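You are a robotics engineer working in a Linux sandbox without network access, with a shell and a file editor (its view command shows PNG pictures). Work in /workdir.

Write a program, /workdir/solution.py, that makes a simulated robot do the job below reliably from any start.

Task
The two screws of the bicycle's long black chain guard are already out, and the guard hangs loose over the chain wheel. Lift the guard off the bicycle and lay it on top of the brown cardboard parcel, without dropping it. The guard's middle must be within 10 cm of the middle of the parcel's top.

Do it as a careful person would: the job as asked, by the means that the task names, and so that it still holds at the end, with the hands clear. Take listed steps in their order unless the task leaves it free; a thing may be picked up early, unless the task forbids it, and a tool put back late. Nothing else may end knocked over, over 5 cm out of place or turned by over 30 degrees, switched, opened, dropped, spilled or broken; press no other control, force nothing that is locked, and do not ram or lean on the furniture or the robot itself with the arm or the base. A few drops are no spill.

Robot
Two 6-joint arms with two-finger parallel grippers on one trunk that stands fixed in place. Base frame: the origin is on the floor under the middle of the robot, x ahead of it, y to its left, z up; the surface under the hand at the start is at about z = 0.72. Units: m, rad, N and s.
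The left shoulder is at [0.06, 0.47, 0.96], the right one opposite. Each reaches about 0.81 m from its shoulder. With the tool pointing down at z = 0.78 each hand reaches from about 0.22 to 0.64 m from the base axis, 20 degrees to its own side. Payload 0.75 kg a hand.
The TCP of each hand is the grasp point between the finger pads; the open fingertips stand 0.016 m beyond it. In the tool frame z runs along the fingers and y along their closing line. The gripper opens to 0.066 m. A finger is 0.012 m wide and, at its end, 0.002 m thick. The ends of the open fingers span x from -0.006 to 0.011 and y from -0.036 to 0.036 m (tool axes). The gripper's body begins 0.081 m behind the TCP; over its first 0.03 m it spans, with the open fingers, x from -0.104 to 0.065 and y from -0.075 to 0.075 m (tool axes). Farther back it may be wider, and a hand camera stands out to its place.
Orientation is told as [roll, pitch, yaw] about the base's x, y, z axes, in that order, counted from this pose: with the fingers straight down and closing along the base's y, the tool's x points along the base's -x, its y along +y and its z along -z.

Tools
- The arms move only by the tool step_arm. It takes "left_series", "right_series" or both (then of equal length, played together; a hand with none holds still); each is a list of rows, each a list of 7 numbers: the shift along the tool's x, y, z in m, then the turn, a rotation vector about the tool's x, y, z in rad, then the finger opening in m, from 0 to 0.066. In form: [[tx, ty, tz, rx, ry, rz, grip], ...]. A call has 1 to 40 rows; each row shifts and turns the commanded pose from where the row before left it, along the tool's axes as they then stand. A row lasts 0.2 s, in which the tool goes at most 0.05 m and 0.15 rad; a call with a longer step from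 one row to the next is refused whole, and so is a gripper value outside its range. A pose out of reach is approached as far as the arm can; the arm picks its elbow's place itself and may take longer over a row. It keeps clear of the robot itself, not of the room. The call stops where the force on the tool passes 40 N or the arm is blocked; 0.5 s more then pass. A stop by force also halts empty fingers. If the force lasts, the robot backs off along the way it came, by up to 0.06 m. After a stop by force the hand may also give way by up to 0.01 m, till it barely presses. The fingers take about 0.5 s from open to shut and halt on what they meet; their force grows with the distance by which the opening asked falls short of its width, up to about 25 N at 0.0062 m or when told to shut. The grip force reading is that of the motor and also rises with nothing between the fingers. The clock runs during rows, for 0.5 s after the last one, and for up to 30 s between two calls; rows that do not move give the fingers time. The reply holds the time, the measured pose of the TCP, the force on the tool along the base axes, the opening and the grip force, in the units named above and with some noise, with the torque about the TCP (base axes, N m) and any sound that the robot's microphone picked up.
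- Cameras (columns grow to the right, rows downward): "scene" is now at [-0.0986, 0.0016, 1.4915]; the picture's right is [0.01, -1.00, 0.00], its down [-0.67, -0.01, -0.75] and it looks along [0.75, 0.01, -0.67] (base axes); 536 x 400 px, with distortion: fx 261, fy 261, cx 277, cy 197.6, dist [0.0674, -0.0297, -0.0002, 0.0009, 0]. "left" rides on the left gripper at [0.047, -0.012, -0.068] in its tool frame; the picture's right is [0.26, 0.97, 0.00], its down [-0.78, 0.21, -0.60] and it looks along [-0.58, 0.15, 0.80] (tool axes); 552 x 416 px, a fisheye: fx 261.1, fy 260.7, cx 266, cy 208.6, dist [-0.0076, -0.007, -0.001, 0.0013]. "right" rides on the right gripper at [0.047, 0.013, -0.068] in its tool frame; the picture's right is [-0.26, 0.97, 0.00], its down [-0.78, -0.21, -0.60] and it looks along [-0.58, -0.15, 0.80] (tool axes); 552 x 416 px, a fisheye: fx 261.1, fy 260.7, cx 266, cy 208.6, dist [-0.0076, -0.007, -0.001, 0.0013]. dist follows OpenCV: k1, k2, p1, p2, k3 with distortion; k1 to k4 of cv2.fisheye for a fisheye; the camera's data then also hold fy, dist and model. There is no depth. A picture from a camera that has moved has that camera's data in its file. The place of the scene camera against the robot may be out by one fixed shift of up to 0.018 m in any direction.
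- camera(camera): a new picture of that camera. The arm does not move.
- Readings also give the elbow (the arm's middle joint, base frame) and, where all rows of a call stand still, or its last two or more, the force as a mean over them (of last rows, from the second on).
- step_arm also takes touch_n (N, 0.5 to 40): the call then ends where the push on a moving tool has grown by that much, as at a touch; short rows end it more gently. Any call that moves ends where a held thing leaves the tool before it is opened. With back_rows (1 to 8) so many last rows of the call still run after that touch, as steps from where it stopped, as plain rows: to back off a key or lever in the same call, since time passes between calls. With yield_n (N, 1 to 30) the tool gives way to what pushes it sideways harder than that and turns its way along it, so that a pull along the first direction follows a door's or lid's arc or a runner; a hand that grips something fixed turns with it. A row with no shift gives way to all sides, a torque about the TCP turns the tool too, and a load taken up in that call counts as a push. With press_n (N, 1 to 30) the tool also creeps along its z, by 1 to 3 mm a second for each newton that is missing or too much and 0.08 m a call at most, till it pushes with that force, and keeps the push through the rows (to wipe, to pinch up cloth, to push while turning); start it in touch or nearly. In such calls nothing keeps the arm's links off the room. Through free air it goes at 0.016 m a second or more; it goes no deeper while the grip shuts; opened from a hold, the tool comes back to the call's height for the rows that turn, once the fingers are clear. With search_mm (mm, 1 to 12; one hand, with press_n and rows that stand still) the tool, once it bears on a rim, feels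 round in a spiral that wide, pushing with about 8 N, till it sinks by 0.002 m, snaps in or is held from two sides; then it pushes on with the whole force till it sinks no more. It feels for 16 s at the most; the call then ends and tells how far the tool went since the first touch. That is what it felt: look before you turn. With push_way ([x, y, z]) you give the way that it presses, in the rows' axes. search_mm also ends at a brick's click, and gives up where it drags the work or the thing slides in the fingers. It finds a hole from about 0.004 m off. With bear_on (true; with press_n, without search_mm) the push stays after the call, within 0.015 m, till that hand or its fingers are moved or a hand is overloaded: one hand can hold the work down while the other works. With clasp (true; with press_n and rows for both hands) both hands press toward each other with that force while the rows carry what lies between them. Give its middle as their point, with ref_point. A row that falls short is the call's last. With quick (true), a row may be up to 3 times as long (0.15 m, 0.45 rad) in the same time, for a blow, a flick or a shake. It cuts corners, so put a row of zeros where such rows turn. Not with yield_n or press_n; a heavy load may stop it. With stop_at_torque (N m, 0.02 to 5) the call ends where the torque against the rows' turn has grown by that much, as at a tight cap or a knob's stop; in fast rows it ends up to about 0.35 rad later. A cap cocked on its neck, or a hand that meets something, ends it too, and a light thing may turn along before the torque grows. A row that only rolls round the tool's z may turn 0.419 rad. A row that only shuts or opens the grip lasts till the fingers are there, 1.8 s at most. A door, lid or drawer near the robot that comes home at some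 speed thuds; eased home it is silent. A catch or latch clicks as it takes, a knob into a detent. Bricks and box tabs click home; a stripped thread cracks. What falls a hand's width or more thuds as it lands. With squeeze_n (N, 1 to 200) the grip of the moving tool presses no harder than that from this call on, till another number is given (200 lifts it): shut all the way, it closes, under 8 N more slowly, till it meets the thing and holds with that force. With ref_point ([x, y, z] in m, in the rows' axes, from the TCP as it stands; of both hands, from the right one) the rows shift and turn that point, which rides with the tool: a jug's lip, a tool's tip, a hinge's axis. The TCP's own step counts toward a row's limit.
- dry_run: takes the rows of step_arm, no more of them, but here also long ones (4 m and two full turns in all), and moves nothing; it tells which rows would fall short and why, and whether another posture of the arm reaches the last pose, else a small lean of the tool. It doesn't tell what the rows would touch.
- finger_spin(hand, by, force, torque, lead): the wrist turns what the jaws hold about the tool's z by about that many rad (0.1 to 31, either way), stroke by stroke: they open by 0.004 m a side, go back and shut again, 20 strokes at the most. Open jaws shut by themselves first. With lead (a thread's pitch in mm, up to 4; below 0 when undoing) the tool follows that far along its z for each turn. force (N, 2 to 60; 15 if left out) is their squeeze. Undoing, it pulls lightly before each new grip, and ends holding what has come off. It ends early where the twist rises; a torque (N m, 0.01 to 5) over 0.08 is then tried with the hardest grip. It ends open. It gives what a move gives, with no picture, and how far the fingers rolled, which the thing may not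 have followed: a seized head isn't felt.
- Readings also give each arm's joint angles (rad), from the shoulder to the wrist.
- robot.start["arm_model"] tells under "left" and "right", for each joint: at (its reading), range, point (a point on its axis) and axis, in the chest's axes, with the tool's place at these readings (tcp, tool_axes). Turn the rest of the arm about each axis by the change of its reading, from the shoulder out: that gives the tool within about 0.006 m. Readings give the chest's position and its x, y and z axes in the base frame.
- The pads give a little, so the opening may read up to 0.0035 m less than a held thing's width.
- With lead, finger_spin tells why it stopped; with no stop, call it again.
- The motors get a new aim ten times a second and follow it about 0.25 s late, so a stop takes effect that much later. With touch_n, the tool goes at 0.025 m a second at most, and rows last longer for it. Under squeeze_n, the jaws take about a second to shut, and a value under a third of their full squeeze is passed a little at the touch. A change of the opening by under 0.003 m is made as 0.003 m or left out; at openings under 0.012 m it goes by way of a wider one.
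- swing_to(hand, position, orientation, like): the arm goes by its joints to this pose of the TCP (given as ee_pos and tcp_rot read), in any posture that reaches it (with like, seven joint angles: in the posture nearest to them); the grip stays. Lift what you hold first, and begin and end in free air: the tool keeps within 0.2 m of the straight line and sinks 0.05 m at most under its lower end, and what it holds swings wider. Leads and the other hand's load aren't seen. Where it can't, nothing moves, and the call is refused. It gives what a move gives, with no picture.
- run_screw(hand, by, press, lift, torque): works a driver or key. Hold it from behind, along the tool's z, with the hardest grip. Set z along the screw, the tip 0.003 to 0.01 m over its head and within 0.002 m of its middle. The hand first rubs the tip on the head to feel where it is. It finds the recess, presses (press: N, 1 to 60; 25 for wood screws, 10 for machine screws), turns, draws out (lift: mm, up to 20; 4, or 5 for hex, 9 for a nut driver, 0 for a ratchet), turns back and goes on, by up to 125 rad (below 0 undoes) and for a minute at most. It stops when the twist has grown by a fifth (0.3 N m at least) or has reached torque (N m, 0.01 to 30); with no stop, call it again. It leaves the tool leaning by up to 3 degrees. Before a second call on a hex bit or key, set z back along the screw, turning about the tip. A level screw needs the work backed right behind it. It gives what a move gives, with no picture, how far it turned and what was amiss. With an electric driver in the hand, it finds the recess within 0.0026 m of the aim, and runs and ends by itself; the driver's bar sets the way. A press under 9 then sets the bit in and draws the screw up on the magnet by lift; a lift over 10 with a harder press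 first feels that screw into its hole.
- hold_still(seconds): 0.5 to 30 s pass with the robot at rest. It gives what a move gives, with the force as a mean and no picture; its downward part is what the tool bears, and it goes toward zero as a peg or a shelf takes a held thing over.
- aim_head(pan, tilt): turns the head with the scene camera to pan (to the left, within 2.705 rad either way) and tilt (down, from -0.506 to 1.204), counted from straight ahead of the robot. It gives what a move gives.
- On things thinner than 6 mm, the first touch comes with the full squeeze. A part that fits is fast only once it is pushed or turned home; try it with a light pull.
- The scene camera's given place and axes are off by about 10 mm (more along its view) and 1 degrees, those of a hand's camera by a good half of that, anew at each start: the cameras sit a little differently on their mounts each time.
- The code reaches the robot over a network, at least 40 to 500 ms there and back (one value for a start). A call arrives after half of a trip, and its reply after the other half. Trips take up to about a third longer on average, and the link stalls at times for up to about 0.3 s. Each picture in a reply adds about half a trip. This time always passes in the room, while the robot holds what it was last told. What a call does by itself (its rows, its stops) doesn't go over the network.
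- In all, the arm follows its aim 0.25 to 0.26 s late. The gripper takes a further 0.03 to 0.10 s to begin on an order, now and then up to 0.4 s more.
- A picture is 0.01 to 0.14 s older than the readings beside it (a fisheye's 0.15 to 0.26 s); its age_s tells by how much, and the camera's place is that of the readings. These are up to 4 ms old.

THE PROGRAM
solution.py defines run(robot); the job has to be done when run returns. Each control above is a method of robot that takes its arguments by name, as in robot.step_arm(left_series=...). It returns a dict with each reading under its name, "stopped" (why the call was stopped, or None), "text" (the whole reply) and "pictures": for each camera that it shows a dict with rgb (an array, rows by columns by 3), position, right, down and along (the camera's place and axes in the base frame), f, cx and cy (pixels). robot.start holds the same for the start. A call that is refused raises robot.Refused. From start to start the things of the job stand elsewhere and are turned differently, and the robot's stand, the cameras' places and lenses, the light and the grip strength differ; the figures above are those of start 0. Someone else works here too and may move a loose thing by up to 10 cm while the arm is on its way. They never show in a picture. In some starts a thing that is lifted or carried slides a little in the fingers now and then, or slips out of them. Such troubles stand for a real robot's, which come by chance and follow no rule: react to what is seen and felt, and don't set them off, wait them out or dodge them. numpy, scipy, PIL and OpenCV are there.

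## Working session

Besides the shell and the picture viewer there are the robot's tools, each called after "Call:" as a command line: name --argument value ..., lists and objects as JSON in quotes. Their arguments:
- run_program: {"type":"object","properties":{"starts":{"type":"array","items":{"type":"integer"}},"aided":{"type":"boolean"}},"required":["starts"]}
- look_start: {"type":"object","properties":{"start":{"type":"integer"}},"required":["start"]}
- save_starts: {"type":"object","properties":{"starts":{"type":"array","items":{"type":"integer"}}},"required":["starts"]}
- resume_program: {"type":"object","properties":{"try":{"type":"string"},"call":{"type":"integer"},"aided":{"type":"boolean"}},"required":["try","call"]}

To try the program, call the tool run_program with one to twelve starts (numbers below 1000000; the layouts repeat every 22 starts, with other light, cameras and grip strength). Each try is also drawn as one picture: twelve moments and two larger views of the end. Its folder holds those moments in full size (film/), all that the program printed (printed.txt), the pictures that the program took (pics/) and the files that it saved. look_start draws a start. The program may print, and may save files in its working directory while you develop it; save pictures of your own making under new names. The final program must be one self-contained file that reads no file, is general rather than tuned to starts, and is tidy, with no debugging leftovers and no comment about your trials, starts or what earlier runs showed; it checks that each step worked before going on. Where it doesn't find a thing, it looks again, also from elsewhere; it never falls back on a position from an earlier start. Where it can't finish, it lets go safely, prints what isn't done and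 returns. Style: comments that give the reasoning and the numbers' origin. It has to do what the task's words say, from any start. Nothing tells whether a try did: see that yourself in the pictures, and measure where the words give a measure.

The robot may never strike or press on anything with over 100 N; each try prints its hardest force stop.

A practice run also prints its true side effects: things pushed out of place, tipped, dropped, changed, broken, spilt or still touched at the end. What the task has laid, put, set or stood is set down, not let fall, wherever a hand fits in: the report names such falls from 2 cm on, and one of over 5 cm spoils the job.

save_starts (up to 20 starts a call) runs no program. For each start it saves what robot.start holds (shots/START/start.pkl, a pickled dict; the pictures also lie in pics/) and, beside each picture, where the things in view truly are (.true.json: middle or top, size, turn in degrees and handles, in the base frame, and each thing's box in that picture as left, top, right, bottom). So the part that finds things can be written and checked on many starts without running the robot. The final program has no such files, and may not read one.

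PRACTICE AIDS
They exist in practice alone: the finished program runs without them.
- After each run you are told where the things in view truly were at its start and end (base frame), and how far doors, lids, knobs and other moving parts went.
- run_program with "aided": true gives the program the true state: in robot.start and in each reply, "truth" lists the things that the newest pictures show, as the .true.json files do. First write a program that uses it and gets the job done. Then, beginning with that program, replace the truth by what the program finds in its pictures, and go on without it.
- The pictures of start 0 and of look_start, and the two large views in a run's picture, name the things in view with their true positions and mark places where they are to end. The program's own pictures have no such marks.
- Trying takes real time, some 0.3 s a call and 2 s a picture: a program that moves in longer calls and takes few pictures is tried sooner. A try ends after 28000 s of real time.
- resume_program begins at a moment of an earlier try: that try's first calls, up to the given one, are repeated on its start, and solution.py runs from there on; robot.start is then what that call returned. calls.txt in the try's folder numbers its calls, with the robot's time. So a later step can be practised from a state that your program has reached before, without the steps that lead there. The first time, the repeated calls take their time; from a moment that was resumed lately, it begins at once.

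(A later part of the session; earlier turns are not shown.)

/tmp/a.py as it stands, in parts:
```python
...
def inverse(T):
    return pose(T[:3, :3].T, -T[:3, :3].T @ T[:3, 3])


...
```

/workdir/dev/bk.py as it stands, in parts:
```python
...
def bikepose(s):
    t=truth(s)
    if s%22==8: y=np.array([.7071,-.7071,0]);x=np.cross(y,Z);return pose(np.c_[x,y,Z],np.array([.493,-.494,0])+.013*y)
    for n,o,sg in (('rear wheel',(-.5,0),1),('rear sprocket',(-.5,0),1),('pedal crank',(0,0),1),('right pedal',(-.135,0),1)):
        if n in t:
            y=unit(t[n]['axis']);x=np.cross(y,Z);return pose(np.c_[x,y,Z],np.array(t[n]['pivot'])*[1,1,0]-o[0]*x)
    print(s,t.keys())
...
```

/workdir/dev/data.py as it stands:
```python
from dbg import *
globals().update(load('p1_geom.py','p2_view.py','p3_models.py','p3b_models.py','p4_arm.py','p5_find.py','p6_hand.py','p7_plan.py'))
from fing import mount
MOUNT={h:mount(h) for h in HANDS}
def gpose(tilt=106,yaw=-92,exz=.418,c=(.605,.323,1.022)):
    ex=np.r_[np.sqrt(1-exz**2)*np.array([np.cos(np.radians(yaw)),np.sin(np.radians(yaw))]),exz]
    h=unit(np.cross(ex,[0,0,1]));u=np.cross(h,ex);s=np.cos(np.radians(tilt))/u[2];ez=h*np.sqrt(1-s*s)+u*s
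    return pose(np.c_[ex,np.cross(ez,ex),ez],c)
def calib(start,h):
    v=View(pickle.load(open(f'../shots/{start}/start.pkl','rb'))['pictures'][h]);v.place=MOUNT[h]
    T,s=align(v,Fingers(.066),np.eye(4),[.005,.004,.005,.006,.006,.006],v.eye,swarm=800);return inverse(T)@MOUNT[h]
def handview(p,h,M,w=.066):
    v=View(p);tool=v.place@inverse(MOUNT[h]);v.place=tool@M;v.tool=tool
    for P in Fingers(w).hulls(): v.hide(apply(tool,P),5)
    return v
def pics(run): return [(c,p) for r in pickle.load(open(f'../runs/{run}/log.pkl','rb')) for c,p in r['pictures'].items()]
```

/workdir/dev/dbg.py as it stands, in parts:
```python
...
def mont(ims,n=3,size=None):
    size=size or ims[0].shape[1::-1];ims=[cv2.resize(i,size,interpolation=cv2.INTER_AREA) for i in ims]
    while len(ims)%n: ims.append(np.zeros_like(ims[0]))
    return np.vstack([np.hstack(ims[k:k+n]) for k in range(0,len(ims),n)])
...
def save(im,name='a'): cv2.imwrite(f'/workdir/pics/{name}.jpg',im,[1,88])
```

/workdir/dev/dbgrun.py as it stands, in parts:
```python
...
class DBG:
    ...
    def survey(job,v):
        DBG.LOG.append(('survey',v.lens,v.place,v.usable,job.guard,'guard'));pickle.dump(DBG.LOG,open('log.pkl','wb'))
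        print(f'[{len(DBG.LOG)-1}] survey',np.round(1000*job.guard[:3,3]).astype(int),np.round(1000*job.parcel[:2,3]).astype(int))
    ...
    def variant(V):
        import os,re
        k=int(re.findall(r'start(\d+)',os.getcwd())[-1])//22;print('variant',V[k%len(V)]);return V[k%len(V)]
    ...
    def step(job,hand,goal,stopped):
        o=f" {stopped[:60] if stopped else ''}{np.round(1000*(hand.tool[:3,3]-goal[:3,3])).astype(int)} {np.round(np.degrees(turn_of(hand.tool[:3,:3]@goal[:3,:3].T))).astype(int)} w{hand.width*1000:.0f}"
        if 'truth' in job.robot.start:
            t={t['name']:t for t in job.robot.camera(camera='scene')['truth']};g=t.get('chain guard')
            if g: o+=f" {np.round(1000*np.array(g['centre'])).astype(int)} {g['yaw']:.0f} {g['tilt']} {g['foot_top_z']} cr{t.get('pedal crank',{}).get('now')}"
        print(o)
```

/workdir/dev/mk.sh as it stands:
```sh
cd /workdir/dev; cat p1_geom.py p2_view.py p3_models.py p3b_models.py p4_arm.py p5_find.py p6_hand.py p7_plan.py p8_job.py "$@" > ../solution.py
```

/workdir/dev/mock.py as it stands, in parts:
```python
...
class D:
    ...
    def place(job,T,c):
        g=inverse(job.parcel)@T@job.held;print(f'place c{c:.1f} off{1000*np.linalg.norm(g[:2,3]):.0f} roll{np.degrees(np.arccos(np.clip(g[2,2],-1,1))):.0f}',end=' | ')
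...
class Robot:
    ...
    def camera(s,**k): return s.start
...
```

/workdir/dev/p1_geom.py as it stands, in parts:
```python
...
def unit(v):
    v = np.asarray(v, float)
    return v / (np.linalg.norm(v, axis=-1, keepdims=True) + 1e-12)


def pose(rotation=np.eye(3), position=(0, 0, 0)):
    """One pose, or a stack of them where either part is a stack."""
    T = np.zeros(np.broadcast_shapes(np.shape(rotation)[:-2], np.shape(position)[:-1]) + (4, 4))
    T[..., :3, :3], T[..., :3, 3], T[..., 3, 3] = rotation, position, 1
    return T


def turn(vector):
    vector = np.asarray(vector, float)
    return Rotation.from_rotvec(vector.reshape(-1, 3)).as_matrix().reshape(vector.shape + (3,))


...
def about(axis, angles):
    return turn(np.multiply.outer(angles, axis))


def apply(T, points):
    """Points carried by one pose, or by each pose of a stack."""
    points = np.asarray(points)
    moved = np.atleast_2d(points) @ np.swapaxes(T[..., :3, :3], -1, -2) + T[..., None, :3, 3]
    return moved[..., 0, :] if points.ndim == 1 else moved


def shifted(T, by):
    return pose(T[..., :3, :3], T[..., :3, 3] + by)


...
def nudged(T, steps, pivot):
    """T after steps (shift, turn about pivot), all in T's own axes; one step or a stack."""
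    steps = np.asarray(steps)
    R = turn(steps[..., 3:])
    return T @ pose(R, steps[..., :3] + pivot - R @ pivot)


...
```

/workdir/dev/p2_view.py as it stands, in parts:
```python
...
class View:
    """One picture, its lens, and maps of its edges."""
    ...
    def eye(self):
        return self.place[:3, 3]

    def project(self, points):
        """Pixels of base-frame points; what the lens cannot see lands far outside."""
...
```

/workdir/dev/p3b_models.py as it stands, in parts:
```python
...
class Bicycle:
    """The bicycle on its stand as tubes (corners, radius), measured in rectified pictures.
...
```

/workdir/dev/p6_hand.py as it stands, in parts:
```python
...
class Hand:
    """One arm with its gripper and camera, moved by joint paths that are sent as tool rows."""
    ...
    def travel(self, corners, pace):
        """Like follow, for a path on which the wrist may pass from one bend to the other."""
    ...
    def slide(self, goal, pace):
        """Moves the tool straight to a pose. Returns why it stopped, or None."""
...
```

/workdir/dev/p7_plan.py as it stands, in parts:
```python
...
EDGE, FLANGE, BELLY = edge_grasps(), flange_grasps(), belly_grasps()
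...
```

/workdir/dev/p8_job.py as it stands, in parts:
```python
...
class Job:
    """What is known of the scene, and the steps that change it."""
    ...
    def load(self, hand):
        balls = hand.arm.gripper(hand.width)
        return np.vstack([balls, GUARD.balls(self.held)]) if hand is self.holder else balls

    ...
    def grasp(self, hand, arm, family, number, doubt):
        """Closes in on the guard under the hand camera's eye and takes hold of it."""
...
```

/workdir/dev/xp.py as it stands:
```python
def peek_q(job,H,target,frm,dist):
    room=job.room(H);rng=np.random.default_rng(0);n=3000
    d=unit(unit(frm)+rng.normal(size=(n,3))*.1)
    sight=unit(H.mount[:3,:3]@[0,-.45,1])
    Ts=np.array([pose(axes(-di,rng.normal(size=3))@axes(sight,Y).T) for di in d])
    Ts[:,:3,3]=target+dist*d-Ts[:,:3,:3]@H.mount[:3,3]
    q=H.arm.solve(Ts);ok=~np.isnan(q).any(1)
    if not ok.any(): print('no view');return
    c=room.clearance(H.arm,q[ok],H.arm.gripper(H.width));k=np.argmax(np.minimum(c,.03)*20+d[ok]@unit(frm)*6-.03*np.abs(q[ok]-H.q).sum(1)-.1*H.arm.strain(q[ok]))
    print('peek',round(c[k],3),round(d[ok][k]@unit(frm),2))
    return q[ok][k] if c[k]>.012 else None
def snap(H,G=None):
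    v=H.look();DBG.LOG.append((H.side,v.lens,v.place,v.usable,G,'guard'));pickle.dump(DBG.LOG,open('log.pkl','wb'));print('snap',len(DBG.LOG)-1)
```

View /workdir/pics/a.jpg

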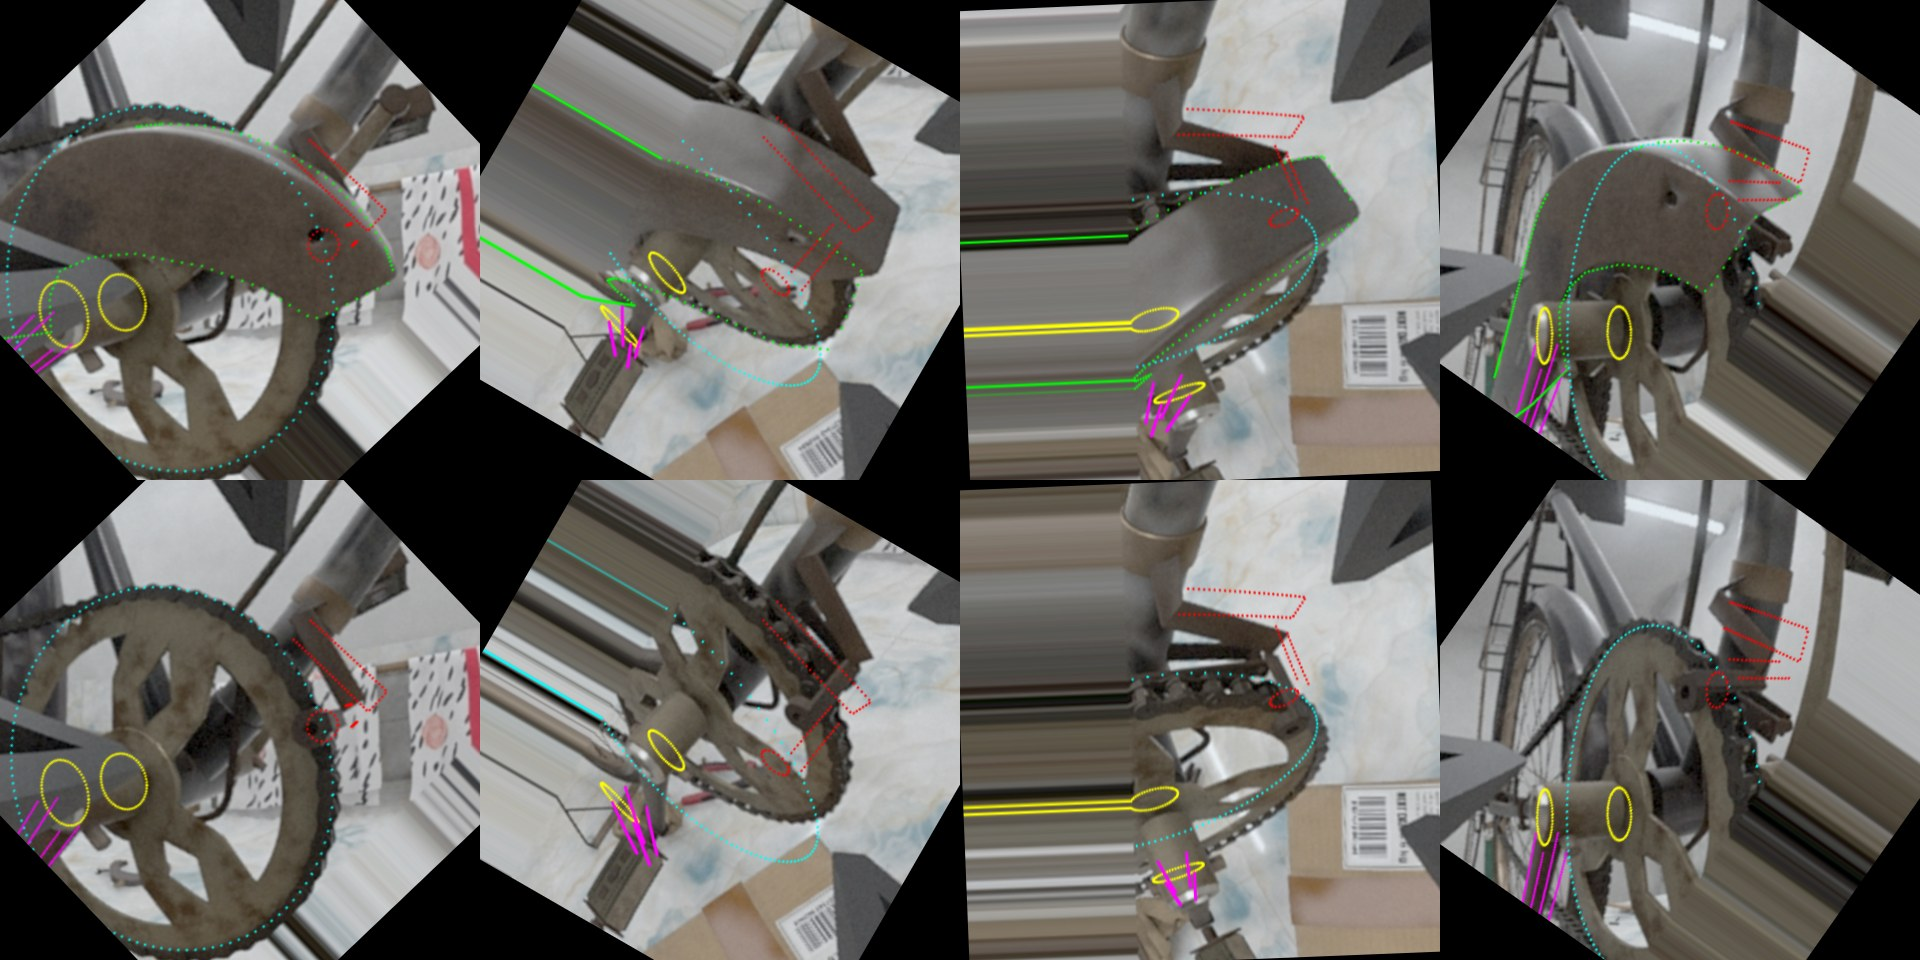

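```bash
cd /workdir/dev; cat > e18.py <<'E'
def unhook2(roll,pitch,out,up):
    nose,corner=np.array([.24,-.035,-.0145]),np.array([.094,-.0204,.0155])
    tipped=nudged(np.eye(4),np.r_[0,0,0,roll*unit(nose-corner)],nose)
    vertical,away=Bicycle.HANGING[2,:3],-Bicycle.HANGING[1,:3]
    R=turn(-pitch*away);tipped=pose(R,nose-R@nose)@tipped
    return shifted(tipped,np.outer(up+np.array([0,.006,.018,.04]),vertical)+np.outer(out+np.array([0,.012,.03,.075]),away))
def run(robot):
    job = Job(robot);job.survey();hand=job.hands[0];far=job.guard[0,3]>.65
    roll,pitch,out,up=DBG.variant([(25,0,.003,.004),(25,4,.003,.004),(18,4,.006,.004),(25,0,.008,.012)] if far else [(6,4,.006,.004),(14,4,.006,.004)])
    DBG.fit=lambda *a:None
    job.grasp(hand,hand.arms[0],EDGE,26+(20 if far else 18),job.ROUGH);G=job.guard;T=hand.tool;DBG.step(job,hand,T,None)
    for goal in G@unhook2(np.radians(roll),np.radians(pitch),out,up)@inverse(job.held):
        st=hand.slide(goal,Hand.SLOW);DBG.step(job,hand,goal,st)
        if st: robot.camera(camera='left');break
E
sh mk.sh dbgrun.py e18.py
```

```text
(no output)
```

Call:
run_program --starts '[9,31,53,75,12,34]' --aided true

```text
start 9: the program ran to its end; ended at 47 s after 29 calls; force stops 2, the hardest at 40 N; side effects: chain guard is still touched; picture: runs/028_start9/film.png
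truly, at the start (base frame, m): chain guard middle [0.705, 0.223, 1.022], turned -92.0 degrees; parcel middle [0.556, -0.077, 0.795], turned -148.0 degrees; stand catch middle [0.68, 0.631, 1.092], turned to -0.0 degrees (shut 0.0, open 90.0); rear guard bracket middle [0.699, 0.337, 1.11], turned to 0.0 degrees (shut 0.0, open 0.0); front wheel middle [0.722, -0.521, 1.063], turned to -0.6 degrees (shut 0.0, open 360.0); rear sprocket middle [0.715, 0.597, 1.112], turned to -2.3 degrees (shut 0.0, open 360.0); right pedal middle [0.612, 0.232, 0.942], turned to 0.0 degrees (shut 0.0, open 360.0)
truly, at the end (base frame, m): chain guard middle [0.621, 0.22, 1.083], turned -96.0 degrees; parcel middle [0.556, -0.077, 0.795], turned -148.0 degrees; rear brake stirrup middle [0.759, 0.242, 1.053], slid to -0.0 (shut 0.0, open 0.004); pedal crank middle [0.749, 0.097, 1.058], turned to -41.8 degrees (shut 0.0, open 360.0); right pedal middle [0.612, 0.123, 0.882], turned to 0.0 degrees (shut 0.0, open 360.0); long brake rod middle [0.739, -0.085, 1.269], slid to -0.0 (shut -0.001, open 0.005); bicycle middle [0.762, 0.324, 1.34], turned -90.0 degrees; left pedal middle [0.911, 0.071, 1.234], turned to 0.0 degrees (shut 0.0, open 360.0); rear sprocket middle [0.715, 0.597, 1.112], turned to -100.4 degrees (shut 0.0, open 360.0); front wheel middle [0.722, -0.521, 1.062], turned to -0.6 degrees (shut 0.0, open 360.0); rear wheel middle [0.762, 0.597, 1.112], turned to 0.0 degrees (shut 0.0, open 360.0)
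truly, parts that move: stand catch turns from 0 (shut) to 90 (open) degrees: -0 at the start, -0 to -0 on the way, -0 at the end; rear guard bracket turns from 0 (shut) to 0 (open) degrees: 0 at the start, 0 to 0 on the way, -0 at the end; front wheel turns from 0 (shut) to 360 (open) degrees: -0.6 at the start, -0.6 to -0.6 on the way, -0.6 at the end; rear sprocket turns from 0 (shut) to 360 (open) degrees: -2.3 at the start, -100.4 to -2.3 on the way, -100.4 at the end; right pedal turns from 0 (shut) to 360 (open) degrees: 0 at the start, 0 to 0 on the way, 0 at the end; rear brake stirrup slides from 0 (shut) to 4 (open) mm: -0 at the start, -0 to -0 on the way, -0 at the end; pedal crank turns from 0 (shut) to 360 (open) degrees: -1 at the start, -41.8 to -1 on the way, -41.8 at the end; rear wheel turns from 0 (shut) to 360 (open) degrees: 0 at the start, 0 to 0 on the way, 0 at the end
[0] survey [ 707  228 1030] [567 -78]
variant (25, 0, 0.003, 0.004)
 [0 0 0] [0 0 0] w41 [ 705  223 1021] -92 107 [0.865, 1.178] cr-1.9
 [ 8 11 -7] [1 0 1] w30 [ 707  230 1031] -97 132 [0.896, 1.166] cr-31.3
 [ 2  3 -6] [-1  1  1] w30 [ 686  224 1037] -94 130 [0.898, 1.175] cr-41.8
 [ -6 -11  -7] [ 0  1 -1] w30 [ 662  210 1049] -96 131 [0.914, 1.184] cr-41.8
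 [-2 -1  2] [0 0 0] w30 [ 621  220 1083] -96 132 [0.949, 1.217] cr-41.8

start 31: the program ran to its end; ended at 48 s after 28 calls; force stops 2, the hardest at 40 N; side effects: chain guard is still touched; picture: runs/028_start31/film.png
truly, at the start (base frame, m): chain guard middle [0.705, 0.223, 1.022], turned -92.0 degrees; parcel middle [0.556, -0.077, 0.795], turned -148.0 degrees; stand catch middle [0.68, 0.631, 1.092], turned to -0.0 degrees (shut 0.0, open 90.0); rear guard bracket middle [0.699, 0.337, 1.11], turned to 0.0 degrees (shut 0.0, open 0.0); front wheel middle [0.722, -0.521, 1.063], turned to -0.6 degrees (shut 0.0, open 360.0); rear sprocket middle [0.715, 0.597, 1.112], turned to -2.3 degrees (shut 0.0, open 360.0); right pedal middle [0.612, 0.232, 0.942], turned to 0.0 degrees (shut 0.0, open 360.0)
truly, at the end (base frame, m): chain guard middle [0.621, 0.226, 1.102], turned -97.0 degrees; parcel middle [0.556, -0.077, 0.795], turned -148.0 degrees; rear brake stirrup middle [0.759, 0.242, 1.053], slid to -0.0 (shut 0.0, open 0.004); pedal crank middle [0.749, 0.097, 1.058], turned to -27.9 degrees (shut 0.0, open 360.0); right pedal middle [0.612, 0.164, 0.894], turned to 0.0 degrees (shut 0.0, open 360.0); long brake rod middle [0.739, -0.085, 1.269], slid to -0.0 (shut -0.001, open 0.005); bicycle middle [0.762, 0.324, 1.34], turned -90.0 degrees; left pedal middle [0.911, 0.03, 1.223], turned to 0.0 degrees (shut 0.0, open 360.0); rear sprocket middle [0.715, 0.597, 1.113], turned to -67.0 degrees (shut 0.0, open 360.0); front wheel middle [0.722, -0.521, 1.062], turned to -0.6 degrees (shut 0.0, open 360.0); rear wheel middle [0.762, 0.597, 1.112], turned to 0.0 degrees (shut 0.0, open 360.0)
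truly, parts that move: stand catch turns from 0 (shut) to 90 (open) degrees: -0 at the start, -0 to -0 on the way, -0 at the end; rear guard bracket turns from 0 (shut) to 0 (open) degrees: 0 at the start, 0 to 0 on the way, -0 at the end; front wheel turns from 0 (shut) to 360 (open) degrees: -0.6 at the start, -0.6 to -0.6 on the way, -0.6 at the end; rear sprocket turns from 0 (shut) to 360 (open) degrees: -2.3 at the start, -67 to -2.3 on the way, -67 at the end; right pedal turns from 0 (shut) to 360 (open) degrees: 0 at the start, 0 to 0 on the way, 0 at the end; rear brake stirrup slides from 0 (shut) to 4 (open) mm: -0 at the start, -0 to -0 on the way, -0 at the end; pedal crank turns from 0 (shut) to 360 (open) degrees: -1 at the start, -27.9 to -1 on the way, -27.9 at the end; rear wheel turns from 0 (shut) to 360 (open) degrees: 0 at the start, 0 to 0 on the way, 0 at the end
[0] survey [ 703  224 1023] [558 -82]
variant (25, 4, 0.003, 0.004)
 [0 0 0] [0 0 0] w42 [ 705  223 1021] -92 107 [0.865, 1.178] cr-1.5
 [  7   5 -17] [0 1 1] w29 [ 702  229 1038] -96 131 [0.907, 1.17] cr-27.9
 [-3 -5 -5] [0 1 0] w29 [ 682  220 1058] -96 132 [0.929, 1.186] cr-27.9
 [ 0 -1  1] [0 0 0] w29 [ 668  224 1077] -96 133 [0.949, 1.205] cr-27.9
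 [-3  0  2] [0 0 0] w29 [ 621  226 1102] -97 133 [0.973, 1.23] cr-27.9

start 53: the program ran to its end; ended at 41 s after 26 calls; force stops 3, the hardest at 40 N; side effects: chain guard is still touched; picture: runs/028_start53/film.png
truly, at the start (base frame, m): chain guard middle [0.705, 0.223, 1.022], turned -92.0 degrees; parcel middle [0.556, -0.077, 0.795], turned -148.0 degrees; stand catch middle [0.68, 0.631, 1.092], turned to -0.0 degrees (shut 0.0, open 90.0); rear guard bracket middle [0.699, 0.337, 1.11], turned to 0.0 degrees (shut 0.0, open 0.0); front wheel middle [0.722, -0.521, 1.063], turned to -0.6 degrees (shut 0.0, open 360.0); rear sprocket middle [0.715, 0.597, 1.112], turned to -2.3 degrees (shut 0.0, open 360.0); right pedal middle [0.612, 0.232, 0.942], turned to 0.0 degrees (shut 0.0, open 360.0)
truly, at the end (base frame, m): chain guard middle [0.701, 0.23, 1.034], turned -95.0 degrees; parcel middle [0.556, -0.077, 0.795], turned -148.0 degrees; rear brake stirrup middle [0.76, 0.242, 1.053], slid to -0.0 (shut 0.0, open 0.004); rear guard bracket middle [0.7, 0.338, 1.11], turned to -0.0 degrees (shut 0.0, open 0.0); pedal crank middle [0.749, 0.097, 1.058], turned to -29.1 degrees (shut 0.0, open 360.0); right pedal middle [0.613, 0.161, 0.892], turned to 0.0 degrees (shut 0.0, open 360.0); left pedal middle [0.912, 0.033, 1.224], turned to 0.0 degrees (shut 0.0, open 360.0); long brake rod middle [0.739, -0.085, 1.269], slid to -0.0 (shut -0.001, open 0.005); bicycle middle [0.763, 0.324, 1.34], turned -90.0 degrees; rear sprocket middle [0.715, 0.597, 1.112], turned to -69.9 degrees (shut 0.0, open 360.0); rear wheel middle [0.762, 0.597, 1.112], turned to -0.0 degrees (shut 0.0, open 360.0); pliers handle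 middle [0.837, 0.336, 0.729], turned to -0.0 degrees (shut -13.0, open 22.0); stand catch middle [0.681, 0.632, 1.092], turned to -0.0 degrees (shut 0.0, open 90.0); front wheel middle [0.722, -0.521, 1.062], turned to -0.6 degrees (shut 0.0, open 360.0); bicycle stand middle [0.762, 0.58, 0.887], turned to -0.0 degrees (shut 0.0, open 72.0); combination pliers middle [0.865, 0.344, 0.728], turned -90.0 degrees
truly, parts that move: stand catch turns from 0 (shut) to 90 (open) degrees: -0 at the start, -0 to -0 on the way, -0 at the end; rear guard bracket turns from 0 (shut) to 0 (open) degrees: 0 at the start, 0 to 0 on the way, -0 at the end; front wheel turns from 0 (shut) to 360 (open) degrees: -0.6 at the start, -0.6 to -0.6 on the way, -0.6 at the end; rear sprocket turns from 0 (shut) to 360 (open) degrees: -2.3 at the start, -69.9 to -2.3 on the way, -69.9 at the end; right pedal turns from 0 (shut) to 360 (open) degrees: 0 at the start, 0 to 0 on the way, 0 at the end; rear brake stirrup slides from 0 (shut) to 4 (open) mm: -0 at the start, -0 to -0 on the way, -0 at the end; pedal crank turns from 0 (shut) to 360 (open) degrees: -1 at the start, -29.1 to -1 on the way, -29.1 at the end; rear wheel turns from 0 (shut) to 360 (open) degrees: 0 at the start, 0 to 0 on the way, -0 at the end
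[0] survey [ 695  218 1015] [549 -82]
variant (18, 4, 0.006, 0.004)
 [0 0 0] [0 0 0] w41 [ 705  223 1021] -92 107 [0.865, 1.178] cr-2.2
 [  5   4 -14] [0 1 1] w30 [ 703  225 1033] -95 123 [0.893, 1.174] cr-27.6
 stopped in row 7 (left hand): the force on the tool passed i[ 14   7 -20] [0 1 1] w30 [ 702  229 1035] -95 125 [0.895, 1.175] cr-29.1

start 75: the program ran to its end; ended at 49 s after 29 calls; force stops 2, the hardest at 40 N; side effects: chain guard is still touched; picture: runs/028_start75/film.png
truly, at the start (base frame, m): chain guard middle [0.705, 0.223, 1.022], turned -92.0 degrees; parcel middle [0.556, -0.077, 0.795], turned -148.0 degrees; stand catch middle [0.68, 0.631, 1.092], turned to -0.0 degrees (shut 0.0, open 90.0); rear guard bracket middle [0.699, 0.337, 1.11], turned to 0.0 degrees (shut 0.0, open 0.0); front wheel middle [0.722, -0.521, 1.063], turned to -0.6 degrees (shut 0.0, open 360.0); rear sprocket middle [0.715, 0.597, 1.112], turned to -2.3 degrees (shut 0.0, open 360.0); right pedal middle [0.612, 0.232, 0.942], turned to 0.0 degrees (shut 0.0, open 360.0)
truly, at the end (base frame, m): chain guard middle [0.62, 0.223, 1.095], turned -96.0 degrees; parcel middle [0.556, -0.077, 0.795], turned -148.0 degrees; rear brake stirrup middle [0.759, 0.242, 1.053], slid to -0.0 (shut 0.0, open 0.004); pedal crank middle [0.749, 0.097, 1.058], turned to -36.1 degrees (shut 0.0, open 360.0); right pedal middle [0.612, 0.14, 0.886], turned to 0.0 degrees (shut 0.0, open 360.0); long brake rod middle [0.739, -0.085, 1.269], slid to -0.0 (shut -0.001, open 0.005); bicycle middle [0.762, 0.324, 1.34], turned -90.0 degrees; left pedal middle [0.911, 0.054, 1.231], turned to 0.0 degrees (shut 0.0, open 360.0); rear sprocket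 middle [0.715, 0.597, 1.112], turned to -86.5 degrees (shut 0.0, open 360.0); front wheel middle [0.722, -0.521, 1.062], turned to -0.6 degrees (shut 0.0, open 360.0); rear wheel middle [0.762, 0.597, 1.112], turned to 0.0 degrees (shut 0.0, open 360.0); stand catch middle [0.68, 0.631, 1.092], turned to -0.0 degrees (shut 0.0, open 90.0)
truly, parts that move: stand catch turns from 0 (shut) to 90 (open) degrees: -0 at the start, -0 to -0 on the way, -0 at the end; rear guard bracket turns from 0 (shut) to 0 (open) degrees: 0 at the start, 0 to 0 on the way, -0 at the end; front wheel turns from 0 (shut) to 360 (open) degrees: -0.6 at the start, -0.6 to -0.6 on the way, -0.6 at the end; rear sprocket turns from 0 (shut) to 360 (open) degrees: -2.3 at the start, -86.5 to -2.3 on the way, -86.5 at the end; right pedal turns from 0 (shut) to 360 (open) degrees: 0 at the start, 0 to 0 on the way, 0 at the end; rear brake stirrup slides from 0 (shut) to 4 (open) mm: -0 at the start, -0 to -0 on the way, -0 at the end; pedal crank turns from 0 (shut) to 360 (open) degrees: -1 at the start, -36.1 to -1 on the way, -36.1 at the end; rear wheel turns from 0 (shut) to 360 (open) degrees: 0 at the start, 0 to 0 on the way, 0 at the end
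[0] survey [ 705  228 1031] [560 -71]
variant (25, 0, 0.008, 0.012)
 [0 0 0] [0 0 0] w41 [ 705  223 1021] -92 107 [0.865, 1.178] cr-1.9
 [  6   8 -14] [1 0 0] w29 [ 701  231 1035] -96 133 [0.905, 1.166] cr-36.0
 [-2 -6 -6] [0 2 0] w29 [ 678  216 1048] -95 132 [0.91, 1.186] cr-36.1
 [-1 -2  0] [0 0 0] w29 [ 664  220 1068] -96 133 [0.931, 1.204] cr-36.1
 [-1  1  3] [0 0 0] w29 [ 620  223 1095] -96 133 [0.959, 1.232] cr-36.1

start 12: the program ran to its end; ended at 43 s after 21 calls; force stops 3, the hardest at 40 N; side effects: chain guard is still touched; picture: runs/028_start12/film.png
truly, at the start (base frame, m): chain guard middle [0.555, 0.073, 1.022], turned -92.0 degrees; parcel middle [0.434, -0.14, 0.795], turned 61.0 degrees; stand catch middle [0.53, 0.481, 1.092], turned to -0.0 degrees (shut 0.0, open 90.0); rear sprocket middle [0.565, 0.447, 1.112], turned to -2.3 degrees (shut 0.0, open 360.0); rear wheel middle [0.612, 0.447, 1.112], turned to 0.0 degrees (shut 0.0, open 360.0); front wheel middle [0.572, -0.671, 1.063], turned to -0.6 degrees (shut 0.0, open 360.0); rear guard bracket middle [0.549, 0.187, 1.11], turned to 0.0 degrees (shut 0.0, open 0.0); long brake rod middle [0.589, -0.235, 1.269], slid to -0.0 (shut -0.001, open 0.005); upper bell crank middle [0.59, -0.375, 1.423], turned to -0.0 degrees (shut -3.0, open 15.0); bicycle stand middle [0.611, 0.43, 0.887], turned to -0.0 degrees (shut 0.0, open 72.0)
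truly, at the end (base frame, m): chain guard middle [0.557, 0.076, 1.025], turned -94.0 degrees; parcel middle [0.434, -0.14, 0.795], turned 61.0 degrees; rear brake stirrup middle [0.609, 0.092, 1.053], slid to -0.0 (shut 0.0, open 0.004); pedal crank middle [0.598, -0.053, 1.058], turned to -10.3 degrees (shut 0.0, open 360.0); rear guard bracket middle [0.549, 0.187, 1.11], turned to -0.0 degrees (shut 0.0, open 0.0); right pedal middle [0.462, 0.061, 0.921], turned to 0.0 degrees (shut 0.0, open 360.0); lower bell crank middle [0.587, -0.116, 1.101], turned to -0.0 degrees (shut -1.0, open 5.0); left pedal middle [0.76, -0.167, 1.195], turned to 0.0 degrees (shut 0.0, open 360.0); long brake rod middle [0.588, -0.235, 1.269], slid to -0.0 (shut -0.001, open 0.005); front wheel middle [0.571, -0.671, 1.062], turned to -0.6 degrees (shut 0.0, open 360.0); bicycle middle [0.611, 0.174, 1.34], turned -90.0 degrees; front brake stirrup middle [0.588, -0.498, 1.406], slid to -0.0 (shut 0.0, open 0.004); rear sprocket middle [0.564, 0.447, 1.112], turned to -24.8 degrees (shut 0.0, open 360.0); rear wheel middle [0.611, 0.447, 1.112], turned to 0.0 degrees (shut 0.0, open 360.0); upper bell crank middle [0.589, -0.375, 1.423], turned to -0.0 degrees (shut -3.0, open 15.0); pliers handle middle [0.687, 0.186, 0.729], turned to -0.0 degrees (shut -13.0, open 22.0)
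truly, parts that move: stand catch turns from 0 (shut) to 90 (open) degrees: -0 at the start, -0 to -0 on the way, -0 at the end; rear sprocket turns from 0 (shut) to 360 (open) degrees: -2.3 at the start, -24.8 to -2.3 on the way, -24.8 at the end; rear wheel turns from 0 (shut) to 360 (open) degrees: 0 at the start, 0 to 0 on the way, 0 at the end; front wheel turns from 0 (shut) to 360 (open) degrees: -0.6 at the start, -0.6 to -0.6 on the way, -0.6 at the end; rear guard bracket turns from 0 (shut) to 0 (open) degrees: 0 at the start, 0 to 0 on the way, -0 at the end; long brake rod slides from -1 (shut) to 5 (open) mm: -0 at the start, -0 to -0 on the way, -0 at the end; upper bell crank turns from -3 (shut) to 15 (open) degrees: -0 at the start, -0 to -0 on the way, -0 at the end; bicycle stand turns from 0 (shut) to 72 (open) degrees: -0 at the start, -0 to -0 on the way, -0 at the end
[0] survey [ 550   68 1029] [ 424 -151]
variant (6, 4, 0.006, 0.004)
 [0 0 0] [0 0 0] w41 [ 555   73 1022] -92 107 [0.865, 1.178] cr-1.8
 [  9   2 -21] [1 2 1] w29 [ 555   75 1026] -93 111 [0.875, 1.177] cr-4.4
 stopped in row 6 (left hand): the force on the tool passed i[ 20   3 -29] [1 1 1] w29 [ 557   76 1025] -94 113 [0.874, 1.176] cr-10.1

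start 34: the program ran to its end; ended at 53 s after 28 calls; force stops 0; side effects: chain guard is still touched; picture: runs/028_start34/film.png
truly, at the start (base frame, m): chain guard middle [0.555, 0.073, 1.022], turned -92.0 degrees; parcel middle [0.434, -0.14, 0.795], turned 61.0 degrees; stand catch middle [0.53, 0.481, 1.092], turned to -0.0 degrees (shut 0.0, open 90.0); rear sprocket middle [0.565, 0.447, 1.112], turned to -2.3 degrees (shut 0.0, open 360.0); rear wheel middle [0.612, 0.447, 1.112], turned to 0.0 degrees (shut 0.0, open 360.0); front wheel middle [0.572, -0.671, 1.063], turned to -0.6 degrees (shut 0.0, open 360.0); rear guard bracket middle [0.549, 0.187, 1.11], turned to 0.0 degrees (shut 0.0, open 0.0); front brake stirrup middle [0.589, -0.498, 1.407], slid to -0.0 (shut 0.0, open 0.004); long brake rod middle [0.589, -0.235, 1.269], slid to -0.0 (shut -0.001, open 0.005); bicycle stand middle [0.611, 0.43, 0.887], turned to -0.0 degrees (shut 0.0, open 72.0)
truly, at the end (base frame, m): chain guard middle [0.473, 0.076, 1.094], turned -94.0 degrees; parcel middle [0.434, -0.14, 0.795], turned 61.0 degrees; rear guard bracket middle [0.549, 0.187, 1.11], turned to -0.0 degrees (shut 0.0, open 0.0); rear brake stirrup middle [0.609, 0.092, 1.053], slid to -0.0 (shut 0.0, open 0.004); pedal crank middle [0.599, -0.053, 1.058], turned to -19.9 degrees (shut 0.0, open 360.0); right pedal middle [0.462, 0.037, 0.905], turned to 0.0 degrees (shut 0.0, open 360.0); bicycle middle [0.612, 0.174, 1.34], turned -90.0 degrees; long brake rod middle [0.589, -0.235, 1.269], slid to -0.0 (shut -0.001, open 0.005); front wheel middle [0.572, -0.671, 1.063], turned to -0.6 degrees (shut 0.0, open 360.0); left pedal middle [0.761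, -0.143, 1.212], turned to 0.0 degrees (shut 0.0, open 360.0); front brake stirrup middle [0.589, -0.498, 1.407], slid to -0.0 (shut 0.0, open 0.004); rear sprocket middle [0.565, 0.447, 1.113], turned to -47.9 degrees (shut 0.0, open 360.0); rear wheel middle [0.612, 0.447, 1.112], turned to 0.0 degrees (shut 0.0, open 360.0)
truly, parts that move: stand catch turns from 0 (shut) to 90 (open) degrees: -0 at the start, -0 to -0 on the way, -0 at the end; rear sprocket turns from 0 (shut) to 360 (open) degrees: -2.3 at the start, -47.9 to -2.3 on the way, -47.9 at the end; rear wheel turns from 0 (shut) to 360 (open) degrees: 0 at the start, 0 to 0 on the way, 0 at the end; front wheel turns from 0 (shut) to 360 (open) degrees: -0.6 at the start, -0.6 to -0.6 on the way, -0.6 at the end; rear guard bracket turns from 0 (shut) to 0 (open) degrees: 0 at the start, 0 to 0 on the way, -0 at the end; front brake stirrup slides from 0 (shut) to 4 (open) mm: -0 at the start, -0 to -0 on the way, -0 at the end; long brake rod slides from -1 (shut) to 5 (open) mm: -0 at the start, -0 to -0 on the way, -0 at the end; bicycle stand turns from 0 (shut) to 72 (open) degrees: -0 at the start, -0 to -0 on the way, -0 at the end
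[0] survey [ 572   72 1017] [ 443 -142]
variant (14, 4, 0.006, 0.004)
 [0 0 0] [0 0 0] w40 [ 555   73 1021] -92 107 [0.865, 1.178] cr-1.8
 [ 14   4 -23] [1 1 2] w30 [ 558   77 1024] -95 118 [0.874, 1.173] cr-19.9
 [-10  -7  -1] [ 0  0 -2] w29 [ 526   69 1055] -95 123 [0.923, 1.187] cr-19.9
 [-3 -1  1] [ 0  0 -1] w29 [ 515   75 1070] -94 123 [0.937, 1.202] cr-19.9
 [-1  0  3] [0 0 0] w29 [ 473   76 1094] -94 123 [0.96, 1.228] cr-19.9
```

```bash
cd /workdir/dev; cat > e19.py <<'E'
def run(robot):
    job=Job(robot);job.survey();L,R=job.hands;DBG.fit=lambda *a:None
    job.grasp(L,L.arms[0],EDGE,26+18,job.ROUGH);G=job.guard;DBG.step(job,L,L.tool,None)
    Q=[]
    for tg,f in (([-.03,-.068,1.04],[.55,-.25,-.8]),([-.04,-.068,1.045],[.2,-1,-.2]),([.10,-.04,1.10],[.9,-.1,.5])):
        q=peek_q(job,R,apply(job.bicycle,np.array(tg)),job.bicycle[:3,:3]@f,.14)
        if q is not None: Q.append(q)
    def tour():
        for q in Q:
            try: job.travel(R,R.arm,q);snap(R)
            except Setback as e: print(e)
    tour()
    up=unit(Z-G[2,2]*G[:3,2])
    for roll,lift in ((0,0),(0,.015)):
        goal=shifted(G@pose(about(X,np.radians(roll))),lift*up)@inverse(job.held)
        st=L.slide(goal,Hand.SLOW);DBG.step(job,L,goal,st);print(L.reply['left_contact_force'],L.reply['left_ft_torque'])
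    tour()
E
sh mk.sh dbgrun.py xp.py e19.py
```

```text
(no output)
```

Call:
run_program --starts '[12]' --aided true

```text
start 12: the program ran to its end; ended at 113 s after 42 calls; force stops 4, the hardest at 40 N; side effects: chain guard is still touched; picture: runs/029_start12/film.png
truly, at the start (base frame, m): chain guard middle [0.555, 0.073, 1.022], turned -92.0 degrees; parcel middle [0.434, -0.14, 0.795], turned 61.0 degrees; stand catch middle [0.53, 0.481, 1.092], turned to -0.0 degrees (shut 0.0, open 90.0); rear sprocket middle [0.565, 0.447, 1.112], turned to -2.3 degrees (shut 0.0, open 360.0); rear wheel middle [0.612, 0.447, 1.112], turned to 0.0 degrees (shut 0.0, open 360.0); front wheel middle [0.572, -0.671, 1.063], turned to -0.6 degrees (shut 0.0, open 360.0); rear guard bracket middle [0.549, 0.187, 1.11], turned to 0.0 degrees (shut 0.0, open 0.0); long brake rod middle [0.589, -0.235, 1.269], slid to -0.0 (shut -0.001, open 0.005); upper bell crank middle [0.59, -0.375, 1.423], turned to -0.0 degrees (shut -3.0, open 15.0); bicycle stand middle [0.611, 0.43, 0.887], turned to -0.0 degrees (shut 0.0, open 72.0)
truly, at the end (base frame, m): chain guard middle [0.553, 0.072, 1.038], turned -94.0 degrees; parcel middle [0.434, -0.14, 0.795], turned 61.0 degrees; front guard bracket middle [0.558, -0.15, 1.087], turned to 0.0 degrees (shut 0.0, open 0.0); rear brake stirrup middle [0.609, 0.092, 1.053], slid to -0.0 (shut 0.0, open 0.004); lower bell crank middle [0.588, -0.116, 1.101], turned to -0.0 degrees (shut -1.0, open 5.0); pedal crank middle [0.599, -0.053, 1.058], turned to -8.9 degrees (shut 0.0, open 360.0); rear guard bracket middle [0.549, 0.187, 1.11], turned to -0.0 degrees (shut 0.0, open 0.0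); long brake rod middle [0.589, -0.235, 1.269], slid to -0.0 (shut -0.001, open 0.005); right pedal middle [0.462, 0.064, 0.925], turned to 0.0 degrees (shut 0.0, open 360.0); left pedal middle [0.761, -0.17, 1.192], turned to 0.0 degrees (shut 0.0, open 360.0); bicycle middle [0.612, 0.174, 1.34], turned -90.0 degrees; upper bell crank middle [0.59, -0.375, 1.423], turned to -0.0 degrees (shut -3.0, open 15.0); rear sprocket middle [0.565, 0.447, 1.113], turned to -21.4 degrees (shut 0.0, open 360.0); rear wheel middle [0.612, 0.447, 1.112], turned to 0.0 degrees (shut 0.0, open 360.0); front brake stirrup middle [0.588, -0.497, 1.406], slid to -0.0 (shut 0.0, open 0.004); pliers handle middle [0.687, 0.186, 0.729], turned to -0.0 degrees (shut -13.0, open 22.0)
truly, parts that move: stand catch turns from 0 (shut) to 90 (open) degrees: -0 at the start, -0 to -0 on the way, -0 at the end; rear sprocket turns from 0 (shut) to 360 (open) degrees: -2.3 at the start, -21.4 to -2.3 on the way, -21.4 at the end; rear wheel turns from 0 (shut) to 360 (open) degrees: 0 at the start, 0 to 0 on the way, 0 at the end; front wheel turns from 0 (shut) to 360 (open) degrees: -0.6 at the start, -0.6 to -0.6 on the way, -0.6 at the end; rear guard bracket turns from 0 (shut) to 0 (open) degrees: 0 at the start, 0 to 0 on the way, -0 at the end; long brake rod slides from -1 (shut) to 5 (open) mm: -0 at the start, -0 to -0 on the way, -0 at the end; upper bell crank turns from -3 (shut) to 15 (open) degrees: -0 at the start, -0 to -0 on the way, -0 at the end; bicycle stand turns from 0 (shut) to 72 (open) degrees: -0 at the start, -0 to -0 on the way, -0 at the end
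[0] survey [ 553   67 1027] [ 424 -151]
 [0 0 0] [0 0 0] w40 [ 555   73 1021] -92 107 [0.865, 1.178] cr-2.1
peek 0.022 0.96
peek 0.031 1.0
peek 0.034 1.0
snap 1
snap 2
snap 3
 stopped in row 10 (left hand): the force on the tool passed [-3 -3 -3] [ 4 -7  4] w29 [ 557   75 1026] -94 113 [0.876, 1.177] cr-8.7
[2.2, -0.8, 5.5] [-0.13, -0.39, 0.15]
 [-3 -3 -7] [0 0 0] w28 [ 553   71 1035] -94 111 [0.876, 1.194] cr-8.9
[12.2, -11.9, 3.2] [0.41, -0.03, -0.06]
snap 4
snap 5
snap 6
```

```bash
cd /workdir/dev; cat > vz.py <<'E'
from bk import *
L=pickle.load(open(f'../runs/{sys.argv[1]}/log.pkl','rb'));B=bikepose(12);ims=[]
for k,i in enumerate(range(1,7)):
    v=View(L[i][1]);v.place=L[i][2];c=v.project(apply(B,np.array([[-.03,-.068,1.05],[-.04,-.068,1.06],[.08,-.04,1.10]][k%3])))
    im=gam(np.asarray(v.lens['rgb'])[...,::-1]);R=v.place[:3,:3].T@Z;ang=np.degrees(np.arctan2(R[0],-R[1]))
    M=cv2.getRotationMatrix2D(tuple(c),ang,2.2);M[:,2]+=280-c
    ims.append(cv2.warpAffine(im,M,(560,560),flags=cv2.INTER_CUBIC))
save(mont(ims,3))
E
python3 vz.py 029_start12
```

```text
(no output)
```

View /workdir/pics/a.jpg

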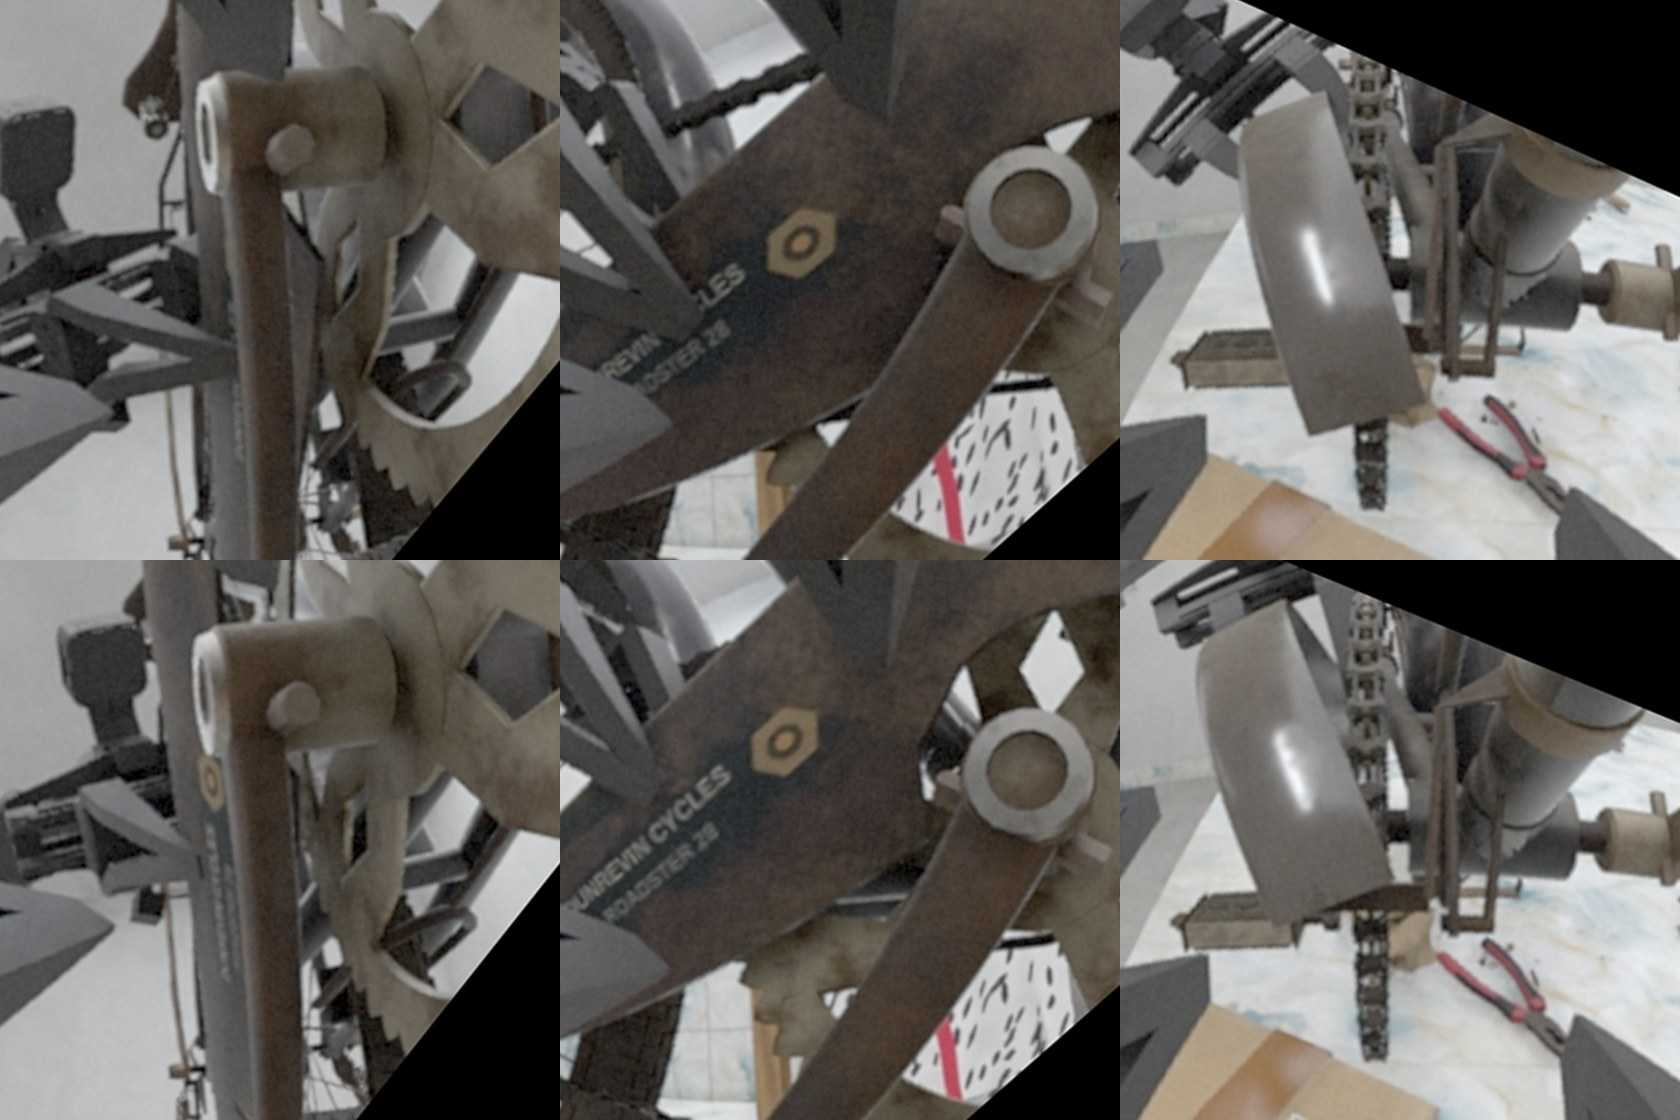

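```bash
cd /workdir/dev; cat > e20.py <<'E'
def run(robot):
    job = Job(robot);job.survey();hand=job.hands[0];far=job.guard[0,3]>.65
    sq,pitch,inn,ali=DBG.variant([(200,1,0,0),(200,1,.005,0),(12,1,0,0),(200,0,0,8),(12,1,.005,0)] if far else [(200,1,0,0),(200,1,0,14)])
    DBG.fit=lambda *a:None;g0=hand.grip;hand.grip=lambda o:g0(o,sq if o==0 else 200)
    job.grasp(hand,hand.arms[0],EDGE,26+(20 if far else 18),job.ROUGH);G=job.guard;T=hand.tool;DBG.step(job,hand,T,None)
    away=-job.bicycle[:3,1];nose=apply(G,[.23,-.025,0])
    for up,out in ((.025,-inn),(.05,-inn),(.055,.025),(.07,.07)):
        f=min(up/.05,1);R=turn(-pitch*f*.25*away)
        goal=pose(R,nose-R@nose)@T
        goal=pose(turn(-np.radians(ali)*f*G[:3,0])@goal[:3,:3],goal[:3,3]);goal[2,3]=T[2,3]+up;goal=shifted(goal,out*away)
        st=hand.slide(goal,Hand.SLOW);DBG.step(job,hand,goal,st)
        if st: robot.camera(camera='left');break
E
sh mk.sh dbgrun.py e20.py
```

```text
(no output)
```

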